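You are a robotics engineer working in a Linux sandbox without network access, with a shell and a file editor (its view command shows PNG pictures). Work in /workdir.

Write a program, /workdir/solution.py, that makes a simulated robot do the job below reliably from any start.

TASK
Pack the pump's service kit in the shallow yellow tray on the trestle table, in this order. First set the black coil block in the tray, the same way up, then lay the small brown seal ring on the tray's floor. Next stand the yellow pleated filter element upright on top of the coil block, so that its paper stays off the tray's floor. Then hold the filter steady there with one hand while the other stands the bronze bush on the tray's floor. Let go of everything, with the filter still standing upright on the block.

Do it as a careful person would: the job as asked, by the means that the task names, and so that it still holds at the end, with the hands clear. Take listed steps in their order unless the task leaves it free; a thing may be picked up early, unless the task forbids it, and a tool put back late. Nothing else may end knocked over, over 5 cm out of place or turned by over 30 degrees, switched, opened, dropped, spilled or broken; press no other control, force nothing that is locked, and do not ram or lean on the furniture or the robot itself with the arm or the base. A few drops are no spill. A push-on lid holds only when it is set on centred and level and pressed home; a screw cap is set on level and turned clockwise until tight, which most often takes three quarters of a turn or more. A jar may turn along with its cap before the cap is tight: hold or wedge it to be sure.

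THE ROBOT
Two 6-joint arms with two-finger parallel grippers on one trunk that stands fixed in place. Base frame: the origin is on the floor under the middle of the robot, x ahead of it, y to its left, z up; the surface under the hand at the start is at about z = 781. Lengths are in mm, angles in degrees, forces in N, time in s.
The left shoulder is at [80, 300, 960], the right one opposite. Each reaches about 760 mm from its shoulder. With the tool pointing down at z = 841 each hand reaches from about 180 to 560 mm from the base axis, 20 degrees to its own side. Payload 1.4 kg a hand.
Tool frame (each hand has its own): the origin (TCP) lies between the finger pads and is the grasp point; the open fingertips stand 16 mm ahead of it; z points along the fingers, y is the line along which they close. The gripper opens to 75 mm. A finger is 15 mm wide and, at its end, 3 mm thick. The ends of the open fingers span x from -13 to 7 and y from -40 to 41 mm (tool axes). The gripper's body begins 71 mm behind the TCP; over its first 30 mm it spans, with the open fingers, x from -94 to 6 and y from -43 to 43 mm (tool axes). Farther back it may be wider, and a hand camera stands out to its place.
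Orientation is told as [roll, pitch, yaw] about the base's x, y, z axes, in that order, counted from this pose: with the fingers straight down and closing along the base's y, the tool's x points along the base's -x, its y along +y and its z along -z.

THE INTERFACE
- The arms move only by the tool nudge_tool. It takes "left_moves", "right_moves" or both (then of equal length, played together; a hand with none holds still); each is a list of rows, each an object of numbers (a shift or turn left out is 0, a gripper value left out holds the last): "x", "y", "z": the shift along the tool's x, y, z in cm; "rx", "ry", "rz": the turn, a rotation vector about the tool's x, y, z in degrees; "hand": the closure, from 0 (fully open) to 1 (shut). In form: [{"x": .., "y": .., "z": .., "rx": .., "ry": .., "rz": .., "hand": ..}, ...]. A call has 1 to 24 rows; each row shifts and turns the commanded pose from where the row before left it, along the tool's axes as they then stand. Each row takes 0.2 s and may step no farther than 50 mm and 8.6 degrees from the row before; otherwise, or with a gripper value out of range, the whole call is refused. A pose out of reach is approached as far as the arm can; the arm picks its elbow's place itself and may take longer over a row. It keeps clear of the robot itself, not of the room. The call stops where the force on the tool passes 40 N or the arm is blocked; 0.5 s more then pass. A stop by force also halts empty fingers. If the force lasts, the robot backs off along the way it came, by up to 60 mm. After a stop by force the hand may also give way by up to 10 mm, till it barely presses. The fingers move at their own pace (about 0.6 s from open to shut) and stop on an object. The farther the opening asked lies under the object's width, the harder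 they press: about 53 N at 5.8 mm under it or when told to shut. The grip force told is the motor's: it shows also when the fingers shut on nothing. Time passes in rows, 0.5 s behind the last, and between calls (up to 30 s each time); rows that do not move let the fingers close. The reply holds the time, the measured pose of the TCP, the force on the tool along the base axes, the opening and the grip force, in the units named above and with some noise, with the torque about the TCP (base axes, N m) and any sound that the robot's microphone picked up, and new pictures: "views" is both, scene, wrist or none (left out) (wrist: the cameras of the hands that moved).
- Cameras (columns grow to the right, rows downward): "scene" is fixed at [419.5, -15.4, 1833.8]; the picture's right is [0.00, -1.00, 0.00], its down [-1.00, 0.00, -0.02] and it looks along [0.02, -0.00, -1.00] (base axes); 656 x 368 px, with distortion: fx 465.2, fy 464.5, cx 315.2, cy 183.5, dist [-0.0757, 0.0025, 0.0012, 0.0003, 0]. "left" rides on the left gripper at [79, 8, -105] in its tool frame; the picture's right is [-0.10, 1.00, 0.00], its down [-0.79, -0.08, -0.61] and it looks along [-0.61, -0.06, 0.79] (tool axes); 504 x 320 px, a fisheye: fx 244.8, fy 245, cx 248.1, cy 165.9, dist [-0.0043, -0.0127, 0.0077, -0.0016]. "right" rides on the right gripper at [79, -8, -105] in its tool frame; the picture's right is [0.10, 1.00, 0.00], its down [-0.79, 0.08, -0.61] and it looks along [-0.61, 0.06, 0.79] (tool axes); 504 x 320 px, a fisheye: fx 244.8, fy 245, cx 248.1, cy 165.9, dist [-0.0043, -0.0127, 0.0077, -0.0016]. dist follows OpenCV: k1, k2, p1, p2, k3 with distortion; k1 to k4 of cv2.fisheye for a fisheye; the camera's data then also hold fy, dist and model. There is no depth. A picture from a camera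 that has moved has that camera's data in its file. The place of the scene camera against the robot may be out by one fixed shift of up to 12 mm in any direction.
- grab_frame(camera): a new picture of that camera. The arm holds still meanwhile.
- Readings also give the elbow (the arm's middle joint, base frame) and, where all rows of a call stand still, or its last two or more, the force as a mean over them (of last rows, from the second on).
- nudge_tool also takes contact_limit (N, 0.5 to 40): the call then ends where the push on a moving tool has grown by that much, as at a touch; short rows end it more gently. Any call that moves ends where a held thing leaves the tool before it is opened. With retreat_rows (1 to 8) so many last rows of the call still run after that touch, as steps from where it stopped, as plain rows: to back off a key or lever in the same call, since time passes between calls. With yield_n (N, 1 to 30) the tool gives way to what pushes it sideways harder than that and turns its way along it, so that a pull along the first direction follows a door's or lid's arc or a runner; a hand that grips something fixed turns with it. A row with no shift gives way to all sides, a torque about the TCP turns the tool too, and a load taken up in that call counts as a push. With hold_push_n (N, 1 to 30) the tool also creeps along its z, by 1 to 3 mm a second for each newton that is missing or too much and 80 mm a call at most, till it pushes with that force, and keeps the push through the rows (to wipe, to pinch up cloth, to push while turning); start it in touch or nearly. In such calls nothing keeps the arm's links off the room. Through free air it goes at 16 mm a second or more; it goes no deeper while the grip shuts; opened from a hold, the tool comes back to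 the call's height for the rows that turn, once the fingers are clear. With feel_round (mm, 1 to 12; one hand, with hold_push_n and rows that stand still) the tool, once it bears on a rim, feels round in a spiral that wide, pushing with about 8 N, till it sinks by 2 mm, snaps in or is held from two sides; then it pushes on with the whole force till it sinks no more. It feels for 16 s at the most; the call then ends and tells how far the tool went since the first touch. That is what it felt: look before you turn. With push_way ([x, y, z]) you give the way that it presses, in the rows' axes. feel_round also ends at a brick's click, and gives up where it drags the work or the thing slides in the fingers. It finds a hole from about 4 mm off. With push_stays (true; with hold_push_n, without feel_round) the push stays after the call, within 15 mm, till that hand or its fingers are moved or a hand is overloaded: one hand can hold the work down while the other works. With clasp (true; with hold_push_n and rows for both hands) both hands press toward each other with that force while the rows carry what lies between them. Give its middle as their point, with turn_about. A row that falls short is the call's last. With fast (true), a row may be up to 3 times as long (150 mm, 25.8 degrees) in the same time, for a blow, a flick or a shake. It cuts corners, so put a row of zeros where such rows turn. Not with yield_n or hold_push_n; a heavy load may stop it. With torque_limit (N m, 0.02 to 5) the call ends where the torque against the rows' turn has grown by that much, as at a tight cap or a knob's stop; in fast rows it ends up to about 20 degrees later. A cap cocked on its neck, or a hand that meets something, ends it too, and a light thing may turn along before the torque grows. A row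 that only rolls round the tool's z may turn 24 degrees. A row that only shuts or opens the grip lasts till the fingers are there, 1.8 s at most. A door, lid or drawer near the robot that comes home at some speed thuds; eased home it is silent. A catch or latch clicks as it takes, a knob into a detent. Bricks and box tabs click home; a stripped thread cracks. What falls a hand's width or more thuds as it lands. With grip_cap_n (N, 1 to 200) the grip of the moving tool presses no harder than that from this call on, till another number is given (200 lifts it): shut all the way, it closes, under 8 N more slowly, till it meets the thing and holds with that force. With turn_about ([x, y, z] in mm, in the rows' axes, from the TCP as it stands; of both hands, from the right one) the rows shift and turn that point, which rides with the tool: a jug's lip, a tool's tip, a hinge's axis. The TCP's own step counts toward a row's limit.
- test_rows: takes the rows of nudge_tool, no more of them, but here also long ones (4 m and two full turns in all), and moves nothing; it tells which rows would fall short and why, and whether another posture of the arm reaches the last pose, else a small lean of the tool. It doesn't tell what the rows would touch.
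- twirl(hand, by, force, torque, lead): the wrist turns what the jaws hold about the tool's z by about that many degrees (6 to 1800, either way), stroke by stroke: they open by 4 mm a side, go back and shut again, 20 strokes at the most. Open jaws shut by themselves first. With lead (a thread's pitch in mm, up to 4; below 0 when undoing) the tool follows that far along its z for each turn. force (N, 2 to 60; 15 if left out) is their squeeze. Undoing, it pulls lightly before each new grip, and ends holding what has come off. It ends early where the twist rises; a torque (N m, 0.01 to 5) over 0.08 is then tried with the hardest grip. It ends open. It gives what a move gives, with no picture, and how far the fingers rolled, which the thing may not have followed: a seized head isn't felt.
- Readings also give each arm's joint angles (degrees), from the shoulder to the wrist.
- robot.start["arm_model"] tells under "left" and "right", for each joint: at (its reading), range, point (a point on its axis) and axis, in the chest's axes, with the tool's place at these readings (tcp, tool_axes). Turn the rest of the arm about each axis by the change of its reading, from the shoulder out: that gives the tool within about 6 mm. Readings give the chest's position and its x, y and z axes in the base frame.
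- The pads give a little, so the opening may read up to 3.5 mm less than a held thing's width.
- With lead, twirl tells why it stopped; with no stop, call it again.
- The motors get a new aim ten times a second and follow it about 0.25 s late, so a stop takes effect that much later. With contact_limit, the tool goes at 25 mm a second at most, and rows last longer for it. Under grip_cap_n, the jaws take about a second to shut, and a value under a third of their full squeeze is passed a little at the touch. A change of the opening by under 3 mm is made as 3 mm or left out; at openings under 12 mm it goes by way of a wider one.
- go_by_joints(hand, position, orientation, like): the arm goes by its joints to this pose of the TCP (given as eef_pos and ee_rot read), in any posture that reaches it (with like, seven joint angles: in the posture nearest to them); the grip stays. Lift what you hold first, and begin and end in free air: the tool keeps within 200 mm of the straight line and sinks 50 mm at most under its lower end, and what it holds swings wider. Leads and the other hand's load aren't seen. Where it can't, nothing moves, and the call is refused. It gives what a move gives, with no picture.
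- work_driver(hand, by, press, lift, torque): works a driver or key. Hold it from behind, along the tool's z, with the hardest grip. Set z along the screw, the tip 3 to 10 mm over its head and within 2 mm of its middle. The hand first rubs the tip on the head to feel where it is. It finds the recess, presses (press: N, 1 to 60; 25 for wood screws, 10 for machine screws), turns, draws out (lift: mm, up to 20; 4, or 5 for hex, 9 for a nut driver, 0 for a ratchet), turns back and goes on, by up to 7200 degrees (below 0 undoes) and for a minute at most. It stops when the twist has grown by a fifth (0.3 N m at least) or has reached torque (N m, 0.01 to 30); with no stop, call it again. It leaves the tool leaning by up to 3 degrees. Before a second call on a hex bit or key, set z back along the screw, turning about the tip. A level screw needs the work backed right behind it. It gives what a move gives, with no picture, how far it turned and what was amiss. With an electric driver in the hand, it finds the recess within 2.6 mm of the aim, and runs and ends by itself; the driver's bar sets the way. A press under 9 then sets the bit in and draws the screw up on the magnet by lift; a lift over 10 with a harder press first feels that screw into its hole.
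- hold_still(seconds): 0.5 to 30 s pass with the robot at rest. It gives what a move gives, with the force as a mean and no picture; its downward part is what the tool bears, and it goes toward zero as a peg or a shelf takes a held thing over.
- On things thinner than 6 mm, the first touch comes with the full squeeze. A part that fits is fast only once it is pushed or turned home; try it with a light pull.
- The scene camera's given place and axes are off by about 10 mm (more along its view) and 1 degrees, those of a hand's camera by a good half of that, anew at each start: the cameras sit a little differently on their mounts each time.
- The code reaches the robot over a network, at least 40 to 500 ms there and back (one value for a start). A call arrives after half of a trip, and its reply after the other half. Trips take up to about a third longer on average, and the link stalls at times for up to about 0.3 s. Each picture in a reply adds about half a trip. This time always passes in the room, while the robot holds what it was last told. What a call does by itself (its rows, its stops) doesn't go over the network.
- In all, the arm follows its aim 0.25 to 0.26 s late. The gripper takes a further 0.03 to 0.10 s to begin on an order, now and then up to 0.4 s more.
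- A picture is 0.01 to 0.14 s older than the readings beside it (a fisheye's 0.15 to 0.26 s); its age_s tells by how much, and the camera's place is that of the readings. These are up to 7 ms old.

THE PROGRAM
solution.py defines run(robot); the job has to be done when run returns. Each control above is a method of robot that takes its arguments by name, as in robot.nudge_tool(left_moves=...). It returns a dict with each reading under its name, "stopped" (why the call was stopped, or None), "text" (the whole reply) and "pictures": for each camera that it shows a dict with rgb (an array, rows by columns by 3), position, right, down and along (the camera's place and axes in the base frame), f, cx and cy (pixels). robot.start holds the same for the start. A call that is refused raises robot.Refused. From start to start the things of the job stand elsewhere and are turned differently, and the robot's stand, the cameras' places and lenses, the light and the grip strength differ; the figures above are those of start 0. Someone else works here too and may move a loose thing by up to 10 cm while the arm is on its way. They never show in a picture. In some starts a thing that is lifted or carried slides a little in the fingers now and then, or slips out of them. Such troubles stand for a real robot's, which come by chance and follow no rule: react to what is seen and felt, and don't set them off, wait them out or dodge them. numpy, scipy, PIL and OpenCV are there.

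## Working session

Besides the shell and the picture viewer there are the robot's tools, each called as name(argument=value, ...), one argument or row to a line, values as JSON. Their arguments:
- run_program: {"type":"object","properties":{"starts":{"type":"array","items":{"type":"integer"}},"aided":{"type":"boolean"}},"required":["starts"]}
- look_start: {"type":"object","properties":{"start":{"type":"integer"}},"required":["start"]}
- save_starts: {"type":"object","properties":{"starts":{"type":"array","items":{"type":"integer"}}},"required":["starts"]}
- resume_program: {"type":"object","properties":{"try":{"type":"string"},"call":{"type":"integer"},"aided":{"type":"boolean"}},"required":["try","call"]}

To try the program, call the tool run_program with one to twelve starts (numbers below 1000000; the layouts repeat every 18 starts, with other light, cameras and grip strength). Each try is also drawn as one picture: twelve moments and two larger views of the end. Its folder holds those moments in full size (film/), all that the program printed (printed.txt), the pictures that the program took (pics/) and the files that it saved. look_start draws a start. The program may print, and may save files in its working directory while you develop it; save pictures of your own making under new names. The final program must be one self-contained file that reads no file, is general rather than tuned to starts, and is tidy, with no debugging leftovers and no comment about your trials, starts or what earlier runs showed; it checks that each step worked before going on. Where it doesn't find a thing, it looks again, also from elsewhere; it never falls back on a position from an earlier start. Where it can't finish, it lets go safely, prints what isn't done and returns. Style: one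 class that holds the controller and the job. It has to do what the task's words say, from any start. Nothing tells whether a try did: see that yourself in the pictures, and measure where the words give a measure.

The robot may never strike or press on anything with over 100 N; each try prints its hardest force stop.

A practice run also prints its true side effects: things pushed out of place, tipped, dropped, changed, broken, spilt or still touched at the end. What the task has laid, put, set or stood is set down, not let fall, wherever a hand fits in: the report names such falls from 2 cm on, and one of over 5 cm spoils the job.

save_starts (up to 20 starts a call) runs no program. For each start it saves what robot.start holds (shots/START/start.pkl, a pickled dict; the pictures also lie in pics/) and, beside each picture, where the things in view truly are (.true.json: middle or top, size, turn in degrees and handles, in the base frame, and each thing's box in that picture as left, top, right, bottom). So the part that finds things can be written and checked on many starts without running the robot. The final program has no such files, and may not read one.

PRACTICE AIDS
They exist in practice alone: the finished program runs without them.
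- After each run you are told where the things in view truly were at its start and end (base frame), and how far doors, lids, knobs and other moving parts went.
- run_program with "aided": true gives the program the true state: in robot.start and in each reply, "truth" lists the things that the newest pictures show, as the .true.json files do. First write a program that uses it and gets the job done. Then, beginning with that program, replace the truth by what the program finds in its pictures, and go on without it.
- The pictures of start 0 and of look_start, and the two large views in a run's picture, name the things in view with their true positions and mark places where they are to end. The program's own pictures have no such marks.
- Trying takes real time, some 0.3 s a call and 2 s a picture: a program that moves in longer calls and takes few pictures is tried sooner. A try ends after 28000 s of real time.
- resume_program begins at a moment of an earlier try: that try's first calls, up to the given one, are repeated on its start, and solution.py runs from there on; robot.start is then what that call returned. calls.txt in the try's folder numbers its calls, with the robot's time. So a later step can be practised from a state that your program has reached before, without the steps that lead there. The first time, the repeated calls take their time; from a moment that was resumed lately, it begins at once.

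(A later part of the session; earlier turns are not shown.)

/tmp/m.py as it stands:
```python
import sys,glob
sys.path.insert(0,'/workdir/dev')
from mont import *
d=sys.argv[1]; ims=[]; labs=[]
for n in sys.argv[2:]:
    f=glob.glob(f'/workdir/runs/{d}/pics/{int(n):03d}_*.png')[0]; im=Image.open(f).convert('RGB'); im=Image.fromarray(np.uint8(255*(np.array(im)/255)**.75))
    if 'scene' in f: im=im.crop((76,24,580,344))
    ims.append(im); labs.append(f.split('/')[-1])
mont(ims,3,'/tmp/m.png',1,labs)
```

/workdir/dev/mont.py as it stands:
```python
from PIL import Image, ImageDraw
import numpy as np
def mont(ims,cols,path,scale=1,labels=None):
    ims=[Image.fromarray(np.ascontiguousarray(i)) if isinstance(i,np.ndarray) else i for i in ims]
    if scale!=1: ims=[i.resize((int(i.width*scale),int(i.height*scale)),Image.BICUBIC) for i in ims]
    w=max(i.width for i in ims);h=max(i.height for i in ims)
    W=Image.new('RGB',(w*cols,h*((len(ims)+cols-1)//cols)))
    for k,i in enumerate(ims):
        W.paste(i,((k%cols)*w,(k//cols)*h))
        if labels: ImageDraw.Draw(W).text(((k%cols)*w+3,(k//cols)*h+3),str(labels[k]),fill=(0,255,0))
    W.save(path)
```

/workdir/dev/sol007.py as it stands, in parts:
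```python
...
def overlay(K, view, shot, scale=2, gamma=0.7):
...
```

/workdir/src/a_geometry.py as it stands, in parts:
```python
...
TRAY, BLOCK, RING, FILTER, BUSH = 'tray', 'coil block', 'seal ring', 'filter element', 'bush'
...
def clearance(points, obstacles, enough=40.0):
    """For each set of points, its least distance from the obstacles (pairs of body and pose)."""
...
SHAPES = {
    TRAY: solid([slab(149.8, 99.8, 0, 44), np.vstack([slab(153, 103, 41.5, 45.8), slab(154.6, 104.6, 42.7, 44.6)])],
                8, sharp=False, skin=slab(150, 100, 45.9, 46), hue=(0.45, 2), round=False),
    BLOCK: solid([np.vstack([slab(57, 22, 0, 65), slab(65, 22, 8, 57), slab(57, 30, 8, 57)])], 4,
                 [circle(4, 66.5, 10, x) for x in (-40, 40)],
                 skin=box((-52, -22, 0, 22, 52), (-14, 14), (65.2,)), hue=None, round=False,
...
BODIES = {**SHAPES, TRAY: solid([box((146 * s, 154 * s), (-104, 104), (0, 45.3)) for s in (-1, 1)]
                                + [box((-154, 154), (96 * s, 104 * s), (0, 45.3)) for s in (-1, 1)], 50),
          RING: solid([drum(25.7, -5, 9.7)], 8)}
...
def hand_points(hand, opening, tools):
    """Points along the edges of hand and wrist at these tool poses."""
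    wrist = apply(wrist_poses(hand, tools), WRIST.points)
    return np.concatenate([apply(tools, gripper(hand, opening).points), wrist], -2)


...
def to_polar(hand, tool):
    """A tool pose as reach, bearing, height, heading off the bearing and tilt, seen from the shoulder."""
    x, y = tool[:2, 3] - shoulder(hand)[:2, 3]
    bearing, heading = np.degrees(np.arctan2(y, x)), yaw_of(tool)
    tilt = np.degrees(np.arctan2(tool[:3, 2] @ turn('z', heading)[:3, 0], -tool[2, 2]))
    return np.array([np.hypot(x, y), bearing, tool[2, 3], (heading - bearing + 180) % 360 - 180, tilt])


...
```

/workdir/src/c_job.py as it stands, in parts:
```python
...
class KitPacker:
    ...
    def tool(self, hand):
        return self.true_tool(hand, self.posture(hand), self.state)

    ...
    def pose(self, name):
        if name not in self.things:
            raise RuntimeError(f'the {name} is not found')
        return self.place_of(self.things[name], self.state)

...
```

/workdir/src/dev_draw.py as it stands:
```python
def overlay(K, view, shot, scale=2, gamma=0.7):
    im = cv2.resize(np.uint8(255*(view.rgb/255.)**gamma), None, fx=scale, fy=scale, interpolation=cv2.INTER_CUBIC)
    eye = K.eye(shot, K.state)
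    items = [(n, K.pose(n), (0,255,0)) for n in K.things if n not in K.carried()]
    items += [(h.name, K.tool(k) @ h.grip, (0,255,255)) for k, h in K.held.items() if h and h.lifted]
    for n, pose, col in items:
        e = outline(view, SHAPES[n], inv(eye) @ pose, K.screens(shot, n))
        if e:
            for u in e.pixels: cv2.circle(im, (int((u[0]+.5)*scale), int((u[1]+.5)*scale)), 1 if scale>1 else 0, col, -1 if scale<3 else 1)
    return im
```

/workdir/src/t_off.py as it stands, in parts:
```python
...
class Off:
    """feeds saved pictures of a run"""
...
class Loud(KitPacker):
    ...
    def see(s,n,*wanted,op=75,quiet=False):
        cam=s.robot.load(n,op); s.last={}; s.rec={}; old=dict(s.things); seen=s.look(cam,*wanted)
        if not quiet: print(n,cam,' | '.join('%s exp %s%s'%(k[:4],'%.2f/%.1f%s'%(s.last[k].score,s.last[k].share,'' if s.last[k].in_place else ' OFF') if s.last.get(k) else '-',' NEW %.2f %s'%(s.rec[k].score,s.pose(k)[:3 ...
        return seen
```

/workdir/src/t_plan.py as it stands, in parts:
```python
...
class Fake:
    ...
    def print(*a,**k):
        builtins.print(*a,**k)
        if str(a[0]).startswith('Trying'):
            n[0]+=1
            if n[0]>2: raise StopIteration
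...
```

View /tmp/m.png

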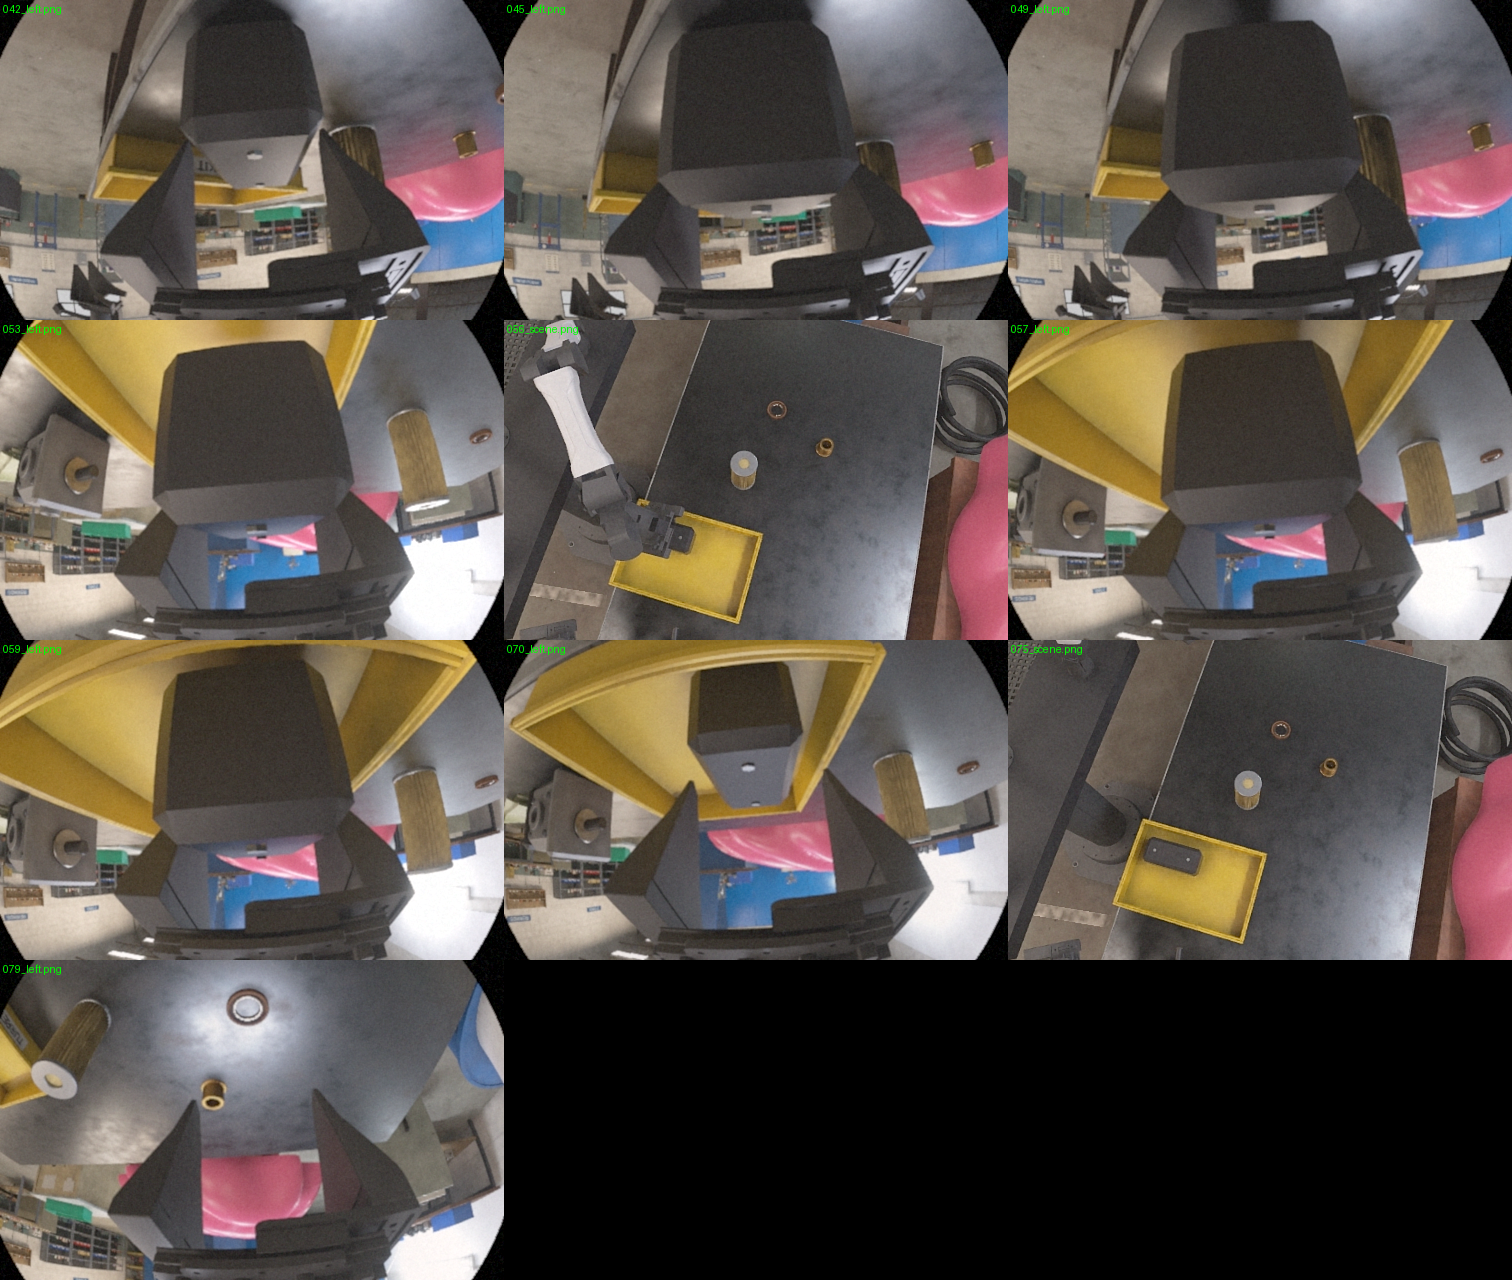

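```bash
cd /workdir/runs; python /tmp/m.py 009_start111 109 124 129 131 134 138 147 152 174 190 206 262
```

```text
(no output)
```

View /tmp/m.png

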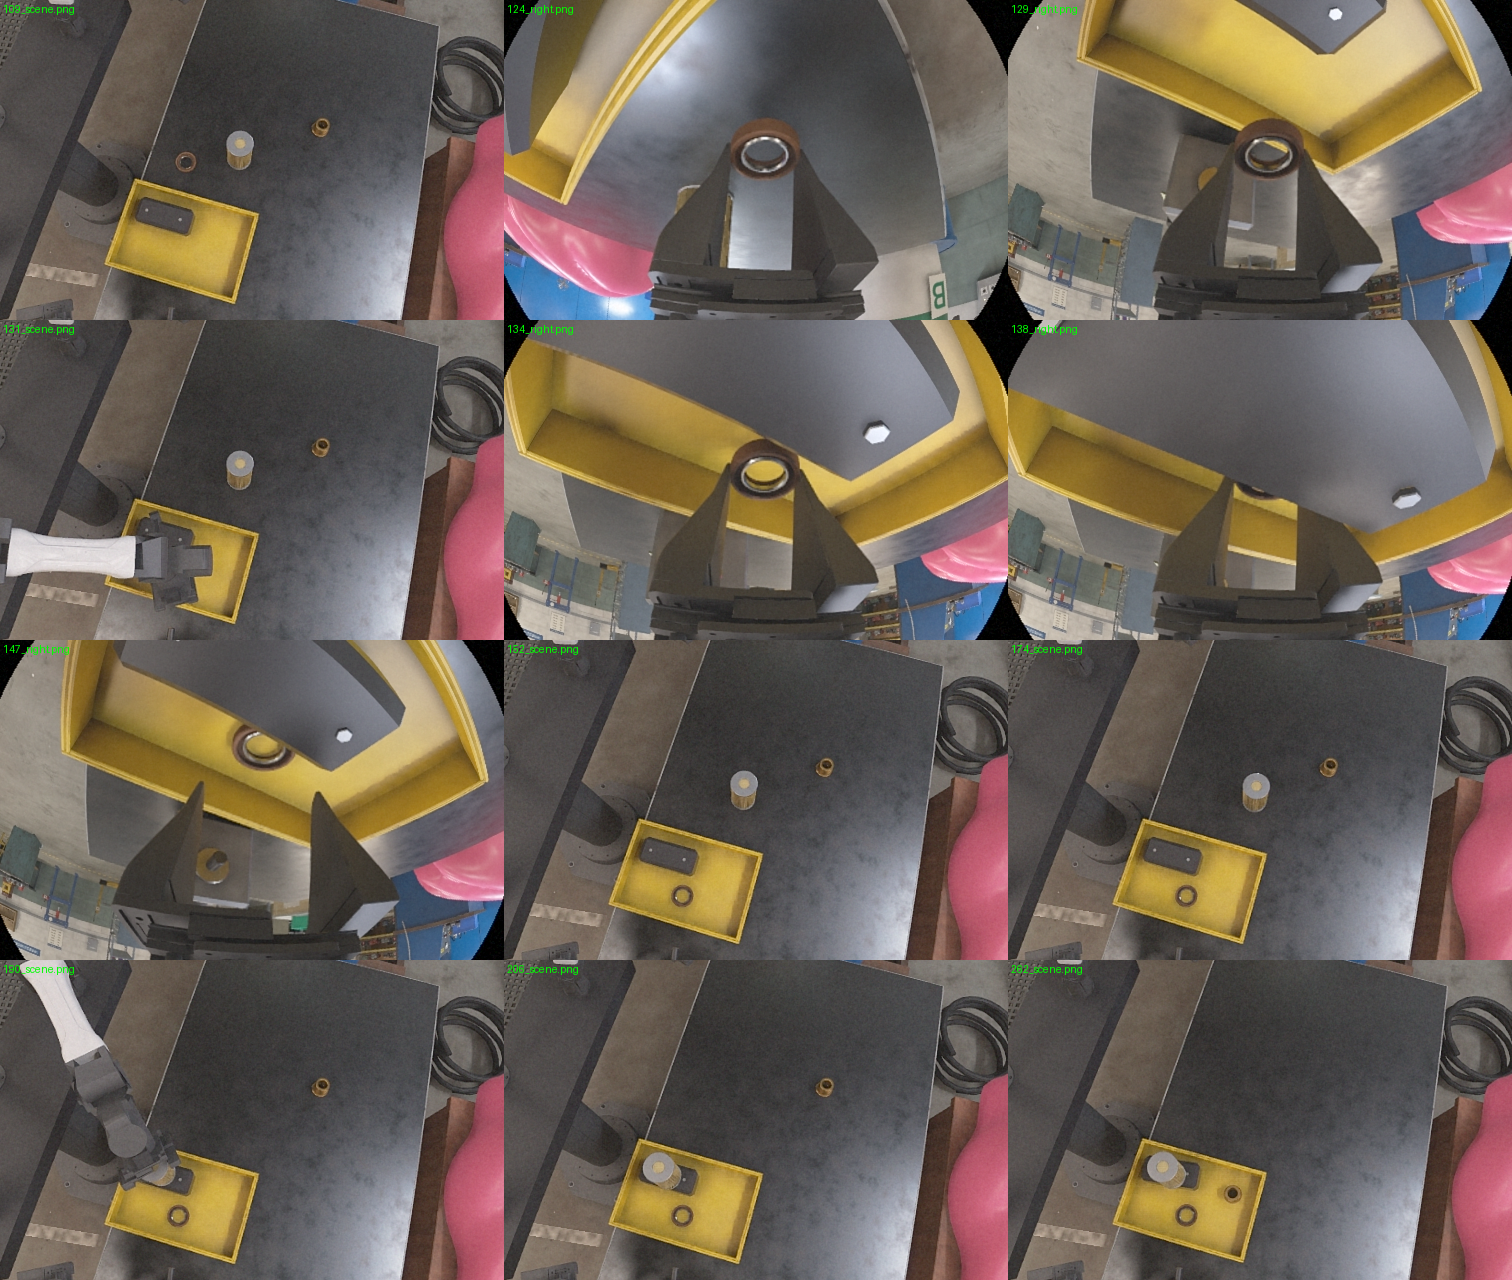

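```bash
cd /workdir/runs; python /tmp/m.py 009_start111 212 216 232 236 238 241 243 250 258; ls 009_start111/film; sed -n 205,270p 009_start111/calls.txt | tr '\n' ';'
```

```text
00_0s.png
01_18s.png
02_59s.png
03_109s.png
04_131s.png
05_171s.png
06_229s.png
07_276s.png
08_331s.png
09_409s.png
10_523s.png
11_573s.png
205 525.9 s nudge_tool;206 527.6 s nudge_tool;207 527.8 s grab_frame;208 531.5 s nudge_tool;209 531.7 s grab_frame;210 535.1 s nudge_tool;211 536.4 s nudge_tool;212 537.7 s nudge_tool;213 539.2 s nudge_tool;214 540.7 s nudge_tool;215 543.2 s nudge_tool;216 543.5 s grab_frame;217 549.5 s nudge_tool;218 555.0 s nudge_tool;219 556.5 s nudge_tool;220 558.6 s nudge_tool;221 560.1 s nudge_tool;222 562.6 s nudge_tool;223 562.8 s grab_frame;224 566.4 s nudge_tool;225 570.5 s nudge_tool;226 572.4 s nudge_tool;227 572.6 s grab_frame;
```

View /tmp/m.png

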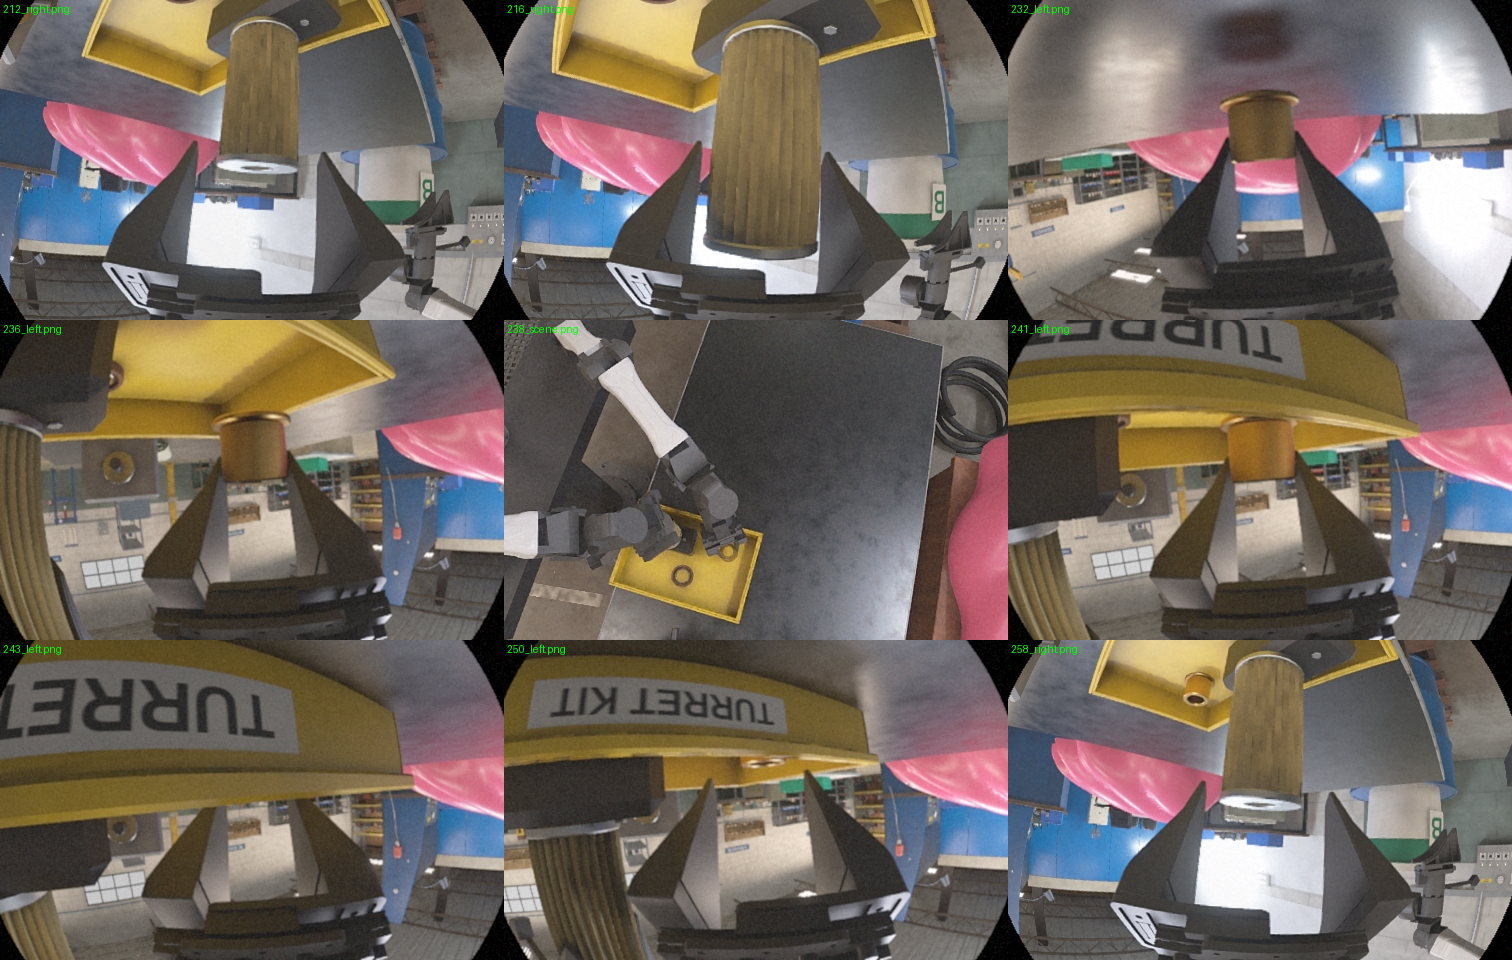

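```bash
cd /workdir/runs; python - <<'E'
from PIL import Image
ims=[Image.open(f'009_start111/pics/{n}_scene.png').convert('RGB').crop((170,170,370,330)).resize((700,560),Image.BICUBIC) for n in (206,238,262)]
f=Image.open('009_start111/film/10_523s.png').convert('RGB'); print(f.size)
o=Image.new('RGB',(1400,1120))
for i,im in enumerate(ims): o.paste(im,(700*(i%2),560*(i//2)))
f.thumbnail((700,560)); o.paste(f,(700,560))
o.save('/tmp/m.png')
E
```

```text
(640, 400)
```

View /tmp/m.png

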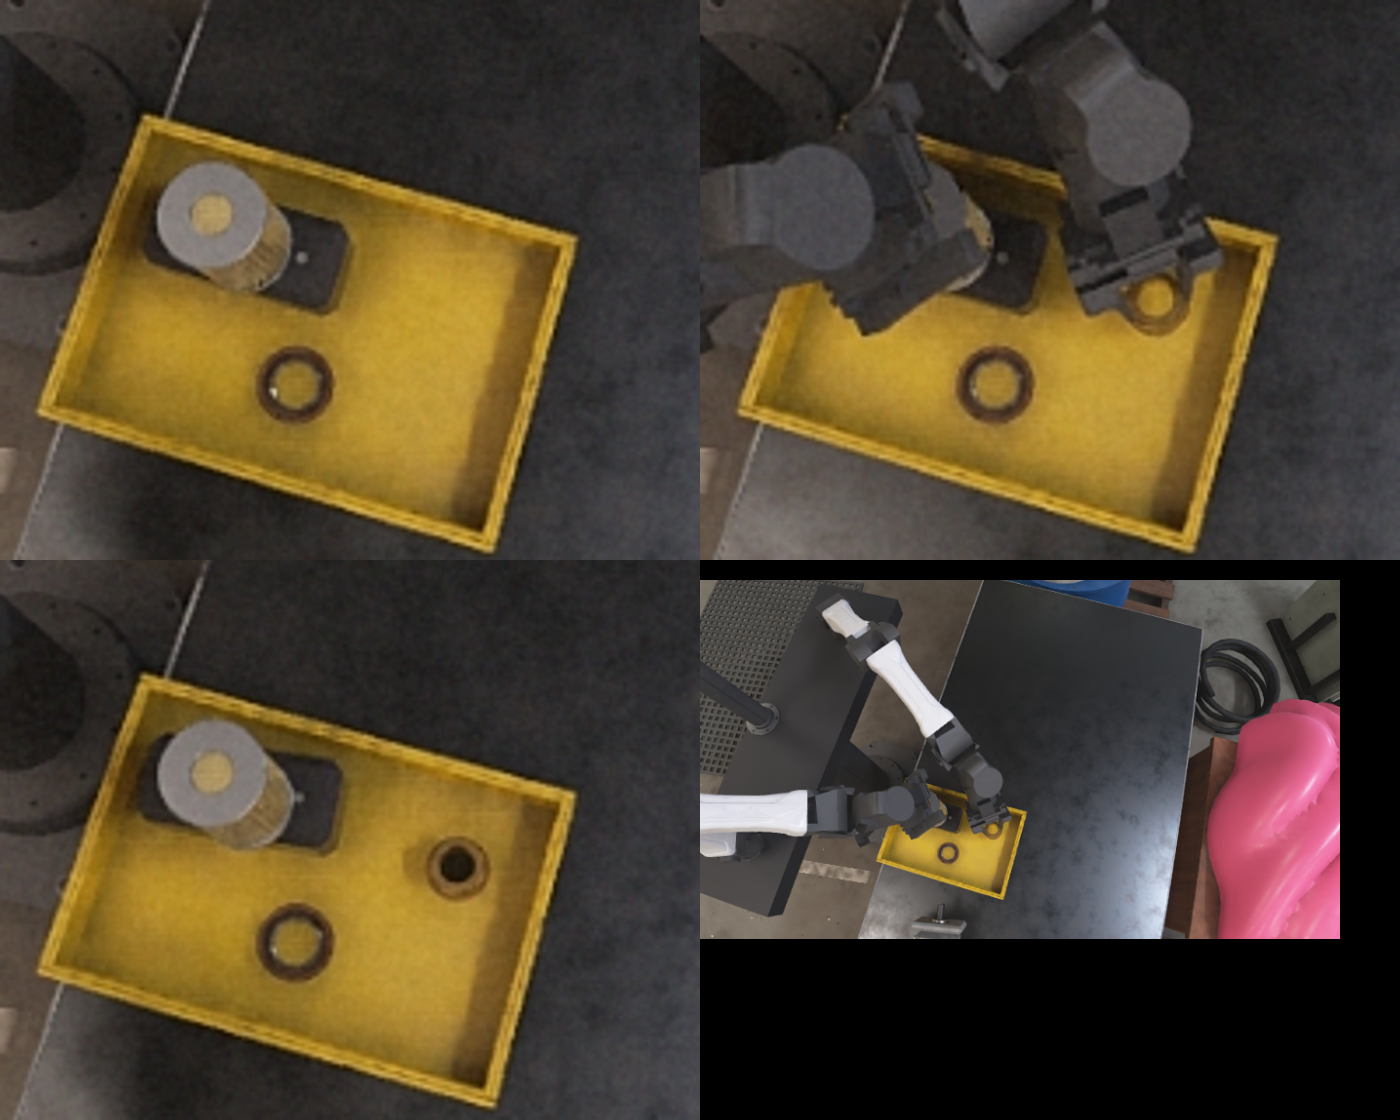

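```bash
cd /workdir/src; export OMP_NUM_THREADS=1; cat > /tmp/o111.py <<'E'
exec(open('t_off.py').read())
K=Loud(Off('009_start111'))
K.see(7,*SHAPES)
for n in (10,12,15,22,26,29): K.see(n)
K.things.pop(BLOCK);K.things.pop(RING);K.things.pop(FILTER)
K.see(152,*SHAPES)
K.things.pop(FILTER)
K.see(206,*SHAPES)
for n in (212,214,216): K.see(n)
for n in (222,224,226): K.see(n,op=52)
K.things.pop(BUSH)
for n,op in ((236,35),(241,35),(243,35),(250,52)):
    K.see(n,op=op)
    T=K.tool('left'); print(' polar',to_polar('left',T),'tcp in tray',(inv(K.pose(TRAY))@T)[:3,3],'block in tray',(inv(K.pose(TRAY))@K.pose(BLOCK))[:3,3])
    for o in (35,52):
        P=hand_points('left',o,T); print('  room',o,{m[:4]:round(float(clearance(P,[(BODIES[m],K.pose(m))])),1) for m in K.things})
    cv2.imwrite(f'/tmp/o{n}.png',overlay(K,Record(camera='left',**K.robot.r['pictures']['left']),K.shot)[...,::-1])
E
python /tmp/o111.py; python - <<'E'
from PIL import Image
ims=[Image.open(f'/tmp/o{n}.png') for n in (236,241,243,250)]
w,h=ims[0].size; o=Image.new('RGB',(2*w,2*h))
for i,im in enumerate(ims): o.paste(im,(w*(i%2),h*(i//2)))
o.thumbnail((1600,1100)); o.save('/tmp/m.png')
E
```

```text
7 scene tray exp - NEW 0.92 [ 484.6 -142.1  781. ] | filt exp - NEW 0.86 [554.8  92.2 781. ] | coil exp - NEW 0.45 [402.1  96.4 781. ] | seal exp - NEW 0.70 [589.8 301.7 781. ] | bush exp - NEW 0.69 [736.5 227.1 781. ]
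10 left tray exp 0.84/0.7 | filt exp 0.74/0.6 | coil exp 0.53/1.0 | seal exp 0.61/0.3 | bush exp 0.59/1.0
12 left tray exp 0.82/0.5 | filt exp 0.86/1.0 | coil exp 0.75/0.1 | seal exp 0.63/1.0 | bush exp 0.60/1.0
15 left tray exp 0.83/0.8 | filt exp 0.65/0.7 | coil exp 0.53/1.0 | seal exp 0.73/1.0 | bush exp 0.66/0.9
22 right tray exp 0.82/0.7 | filt exp 0.70/0.4 | coil exp 0.49/1.0 | seal exp 0.50/1.0 | bush exp 0.05/0.1 unseen
26 right tray exp 0.89/0.5 | filt exp 0.79/0.8 | coil exp 0.49/1.0 | seal exp 0.46/0.9 | bush exp 0.40/0.3
29 right tray exp 0.83/0.7 | filt exp 0.66/0.6 | coil exp 0.64/1.0 | seal exp 0.45/1.0 | bush exp 0.40/1.0
152 scene tray exp 0.92/1.0 | bush exp 0.68/1.0 | filt exp - NEW 0.86 [572.2  86.8 781. ] | coil exp - NEW 0.68 [ 445.7 -110.3  785. ] | seal exp - NEW 0.58 [ 499. -188.  785.]
206 scene tray exp 0.92/1.0 | bush exp 0.67/1.0 | coil exp 0.47/1.0 | seal exp 0.58/1.0 | filt exp - NEW 0.79 [ 449. -112.  850.]
212 right tray exp 0.88/0.4 | bush exp - unseen | coil exp 0.69/0.4 | seal exp - unseen | filt exp 0.75/0.9
214 right tray exp 0.89/0.5 | bush exp - unseen | coil exp 0.72/0.4 | seal exp - unseen | filt exp 0.73/1.0
216 right tray exp 0.88/0.5 | bush exp - unseen | coil exp 0.72/0.4 | seal exp - unseen | filt exp 0.70/0.9
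222 left tray exp - unseen | bush exp - unseen | coil exp - unseen | seal exp - unseen | filt exp - unseen
224 left tray exp - unseen | bush exp 0.64/1.0 | coil exp - unseen | seal exp - unseen | filt exp - unseen
226 left tray exp - unseen | bush exp 0.53/1.0 | coil exp - unseen | seal exp - unseen | filt exp - unseen
236 left tray exp 0.65/0.4 | coil exp 0.41/0.3 | seal exp 0.58/0.2 | filt exp 0.49/0.3
 polar [661.5 -37.6 881.6 -15.3  52.5] tcp in tray [-83.9 -45.6 100.8] block in tray [ 55.2 -38.2   4.3]
  room 35 {'tray': 40.0, 'coil': 40.0, 'seal': 40.0, 'filt': 32.4}
  room 52 {'tray': 40.0, 'coil': 40.0, 'seal': 40.0, 'filt': 32.4}
241 left tray exp 0.31/0.4 | coil exp 0.42/0.2 | seal exp - unseen | filt exp 0.61/0.1
 polar [660.7 -37.6 844.3 -15.4  55.4] tcp in tray [-82.9 -45.6  63.4] block in tray [ 55.  -38.3   4.2]
  room 35 {'tray': 22.9, 'coil': 27.4, 'seal': 40.0, 'filt': 32.1}
  room 52 {'tray': 19.9, 'coil': 22.9, 'seal': 40.0, 'filt': 32.1}
243 left tray exp 0.48/0.5 | coil exp 0.45/0.2 | seal exp - unseen | filt exp - unseen
 polar [663.1 -37.5 824.5 -15.4  54. ] tcp in tray [-85.7 -45.4  43.6] block in tray [ 54.9 -38.3   4.3]
  room 35 {'tray': 11.1, 'coil': 14.6, 'seal': 40.0, 'filt': 33.7}
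  room 52 {'tray': 11.1, 'coil': 11.9, 'seal': 40.0, 'filt': 33.7}
250 left tray exp 0.74/0.5 | coil exp 0.34/0.2 | seal exp - unseen | filt exp 0.56/0.3
 polar [606.3 -36.2 845.9 -16.6  53.8] tcp in tray [-48.2 -90.4  64.9] block in tray [ 55.2 -38.    4.3]
  room 35 {'tray': 4.8, 'coil': 26.0, 'seal': 40.0, 'filt': 31.3}
  room 52 {'tray': 4.8, 'coil': 18.8, 'seal': 40.0, 'filt': 31.3}
```

View /tmp/m.png

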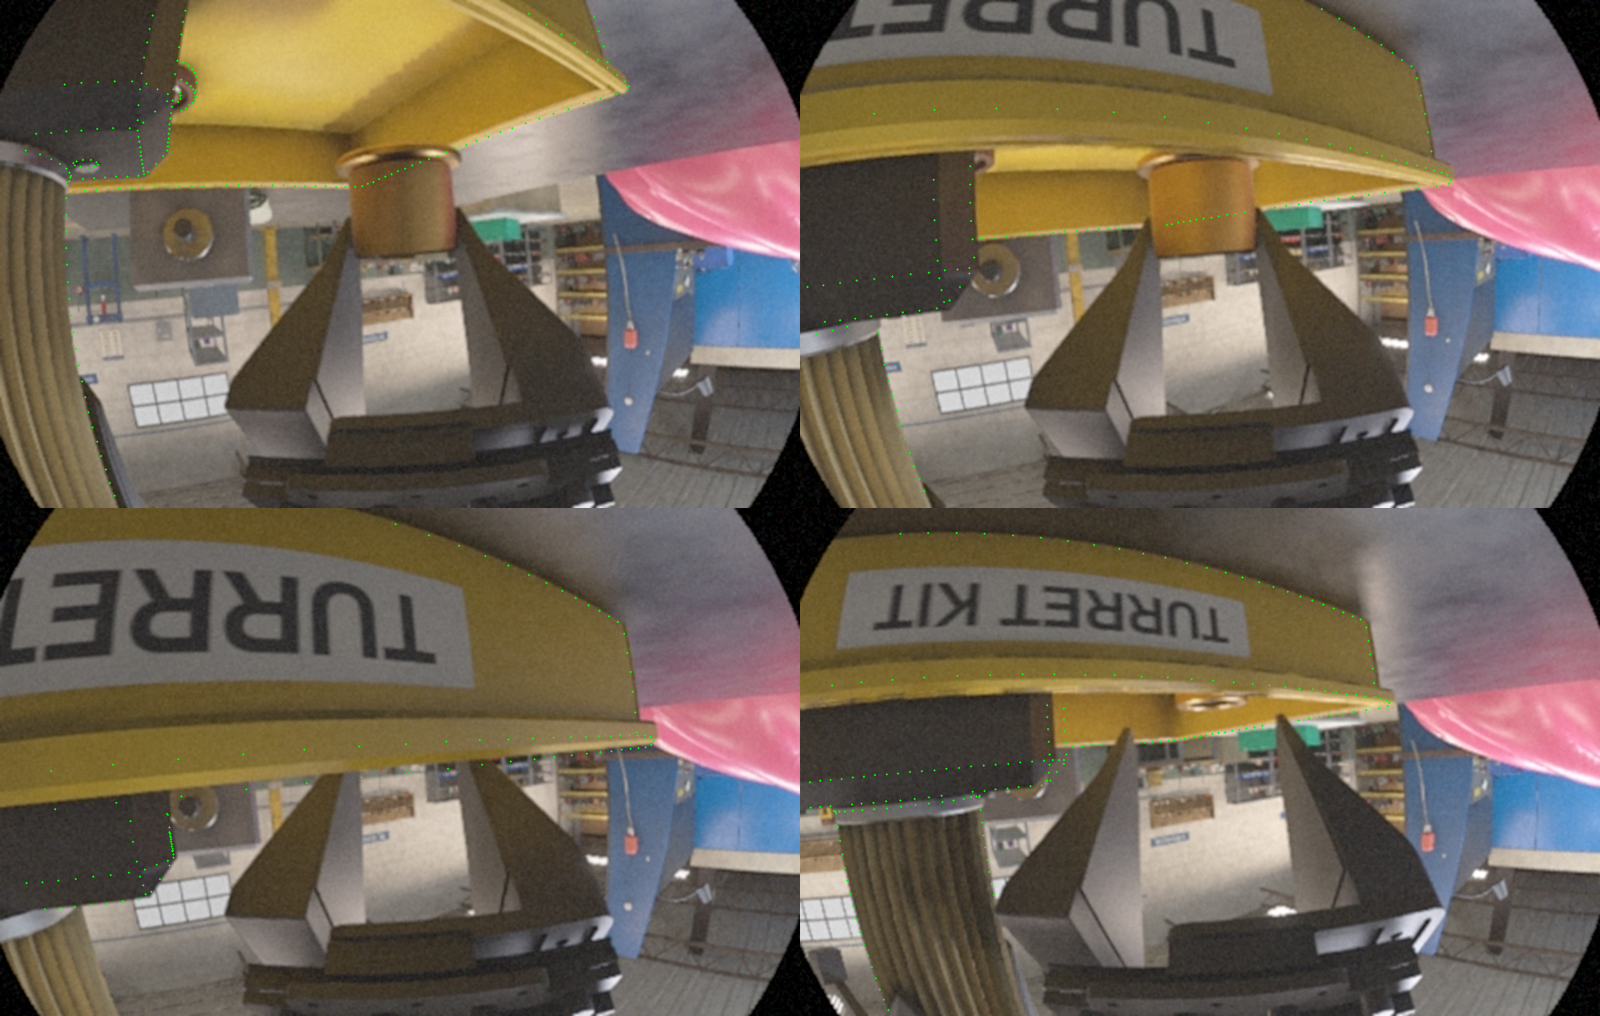

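```bash
cd /workdir/runs; python - <<'E'
import glob,re
for f in sorted(glob.glob('008_*/out.txt')):
    L=open(f).read().split('\n'); name=None; row=[]
    for i,l in enumerate(L):
        if l.startswith('GRASP'): name=l.split()[2][:4]
        if l.startswith('  down at'): t=re.findall(r'[-\d.]+',l); down='r%s t%s z%s'%(t[0][:3],t[4],t[7])
        if l.startswith('LET GO'):
            for m in L[i+1:i+5]:
                if 'miss' in m: row.append('%s %s %s'%(name,down,re.sub(r'\s+',' ',m.split('miss')[1].split(']')[0])+']')); break
    print(f[:11]); print('   '+'\n   '.join(row))
E
```

```text
008_start38
   coil r424 t20.6 z786.8  [ 4. 0.6 -0.4]
   seal r449 t10. z780.7  [-1.4 -0.8 -2.4]
   seal r368 t10. z785.2  [-1. -0.2 -0.6]
   filt r432 t39.2 z851.3  [-0.9 -0.2 -1.4]
   bush r600 t48. z789.9  [ -3.1 -1.6 -10.2]
   bush r600 t48. z789.9  [ 0.1 1.1 -0.7]
008_start39
   coil r566 t38.2 z787.6  [ 0.9 -1.3 -8.9]
   seal r460 t20.5 z780.7  [ 0.6 -0.2 -1.7]
   seal r453 t20.7 z784.6  [-0.7 0.8 -0.3]
   filt r572 t43.2 z851.5  [ 2.2 -2.5 -5. ]
   bush r682 t52.1 z787.6  [-2.5 0.4 -6.2]
   bush r682 t52.1 z787.6  [1.1 0.5 4.6]
008_start40
   coil r391 t30.6 z785.6  [6.4 1.5 2. ]
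   seal r513 t20.2 z784.2  [-1.9 -0.3 -2.9]
   filt r587 t41.6 z855.5  [0.4 1.5 2.1]
   bush r612 t40.5 z785.8  [-2.3 1.8 -6.2]
   bush r612 t40.5 z785.8  [-2.4 0.5 -2.9]
008_start43
   coil r513 t20.8 z788.6  [ 0.6 -0.1 -6.5]
   seal r375 t9.8 z780.3  [-0. 0.5 -0.5]
   seal r473 t20.3 z784.8  [-1.9 0.7 -5.2]
   filt r516 t43.8 z852.7  [1.9 0.5 2.7]
   bush r561 t49.6 z788.7  [-1. -0.1 -3.5]
   bush r561 t49.6 z788.7  [ 0.2 0.5 -1.2]
008_start47
   coil r514 t38. z781.5  [-1.7 0.2 -8.3]
   coil r473 t20. z785.3  [-0.6 0.1 -9.9]
   seal r424 t9.4 z780.1  [ 0.5 -1.1 -2.1]
   seal r502 t20.1 z785.7  [ 0.5 0.7 -4.8]
   filt r639 t57.9 z855.6  [ 0.3 -0.2 1.2]
   bush r628 t47.8 z788.2  [ 0.5 -0.3 -4.6]
   bush r628 t47.8 z788.2  [-0.8 -0.9 -4.2]
008_start49
   coil r524 t20.4 z788.6  [ 3.7 2.4 -9.6]
   seal r480 t8.4 z780.  [-1.6 2.9 -5.9]
   seal r481 t20.9 z785.1  [-1.3 -0.6 -4.3]
   filt r701 t69.1 z855.2  [ 0.5 -0.5 -2.3]
   bush r567 t30.4 z783.7  [ -0.8 5.7 -13.4]
   bush r567 t30.4 z783.7  [1.7 3.9 0.9]
008_start51
   coil r430 t9.8 z785.7  [-6.4 -0.1 -7.7]
   seal r517 t20. z780.1  [-2.1 -1.1 -4.5]
   seal r408 t9.8 z784.2  [-3.3 -1. -2. ]
   filt r439 t51.2 z852.2  [ 1.9 -0.8 2.6]
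   bush r558 t30.6 z785.2  [-0.9 -1.3 -3. ]
   bush r558 t30.6 z785.2  [-0.8 0. 1.1]
008_start53
   coil r522 t20. z786.3  [ -1.2 -1.1 -17. ]
   seal r504 t20.5 z785.4  [-1.9 -1.7 -3.7]
   filt r525 t43.1 z851.6  [1.4 0.6 1.5]
   bush r635 t52.3 z788.6  [ 1.8 -1.1 -6.4]
   bush r635 t52.3 z788.6  [-0.2 1. 0.7]
008_start54
   coil r635 t52.3 z788.6  [-0.4 -0.2 -0.7]
   coil r562 t31.2 z791.  [ 3.8 0.8 -6.8]
   seal r524 t20.4 z778.7  [ 1.7 0.7 -1.7]
   seal r453 t19.9 z787.3  [ 0.2 0.2 -2.2]
   filt r564 t48.6 z851.7  [ 0.6 0.2 -0.5]
   bush r671 t60.3 z791.4  [ 0.3 1.1 -7.5]
   bush r671 t60.3 z791.4  [3.8 0.8 1.4]
008_start56
   coil r419 t20. z785.8  [ 3.9 0.1 -3. ]
   seal r448 t20. z780.4  [-0.3 1.4 -3.5]
   seal r366 t9.8 z785.5  [-3.8 0. -4.5]
   filt r422 t38.8 z852.5  [-1.6 -0.1 -1.3]
   bush r596 t47.9 z786.2  [ -0.7 1.7 -12.2]
   bush r596 t47.9 z786.2  [-1.6 0.1 -0.3]
008_start60
   coil r355 t21. z785.6  [ 6.9 -0.2 1.7]
   seal r542 t20.1 z783.5  [ 0.1 2.8 -4.1]
   filt r622 t70.5 z857.7  [-0.1 0.7 -0.4]
   bush r634 t48.2 z788.3  [ 0.2 0.4 -5.2]
   bush r634 t48.2 z788.3  [-0.3 0.1 -0. ]
008_start62
   coil r493 t20.3 z786.4  [-2.1 0.2 -5.5]
   seal r482 t9.4 z780.4  [-1.2 -1.2 -3.5]
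   seal r460 t19.7 z784.4  [-2.6 0.1 -5.3]
   filt r490 t82.6 z850.6  [ 1.2 -3.7 -1.9]
   bush r610 t53.5 z786.7  [ 0.3 1.3 -6.5]
   bush r610 t53.5 z786.7  [ 0.5 3. -2.7]
```

```bash
cd /workdir/runs; python /tmp/m.py 009_start112 73 77 79 81 88 98 102 104 106 109 112 116; sed -n 55,85p 009_start112/calls.txt | tr '\n' ';'
```

```text
55 144.3 s nudge_tool;56 148.3 s nudge_tool;57 148.5 s grab_frame;58 155.7 s nudge_tool;59 158.9 s nudge_tool;60 159.0 s grab_frame;61 163.2 s nudge_tool;62 163.3 s grab_frame;63 167.1 s nudge_tool;64 167.2 s grab_frame;65 171.2 s nudge_tool;66 172.6 s nudge_tool;67 174.0 s nudge_tool;68 175.4 s nudge_tool;69 176.9 s nudge_tool;70 177.0 s grab_frame;71 180.4 s nudge_tool;72 181.9 s nudge_tool;73 183.3 s nudge_tool;74 188.8 s nudge_tool;75 190.4 s nudge_tool;76 193.2 s nudge_tool;77 196.9 s nudge_tool;78 197.0 s grab_frame;79 204.6 s nudge_tool;80 207.9 s nudge_tool;81 208.1 s grab_frame;82 212.2 s nudge_tool;83 212.3 s grab_frame;84 216.6 s nudge_tool;85 216.8 s grab_frame;
```

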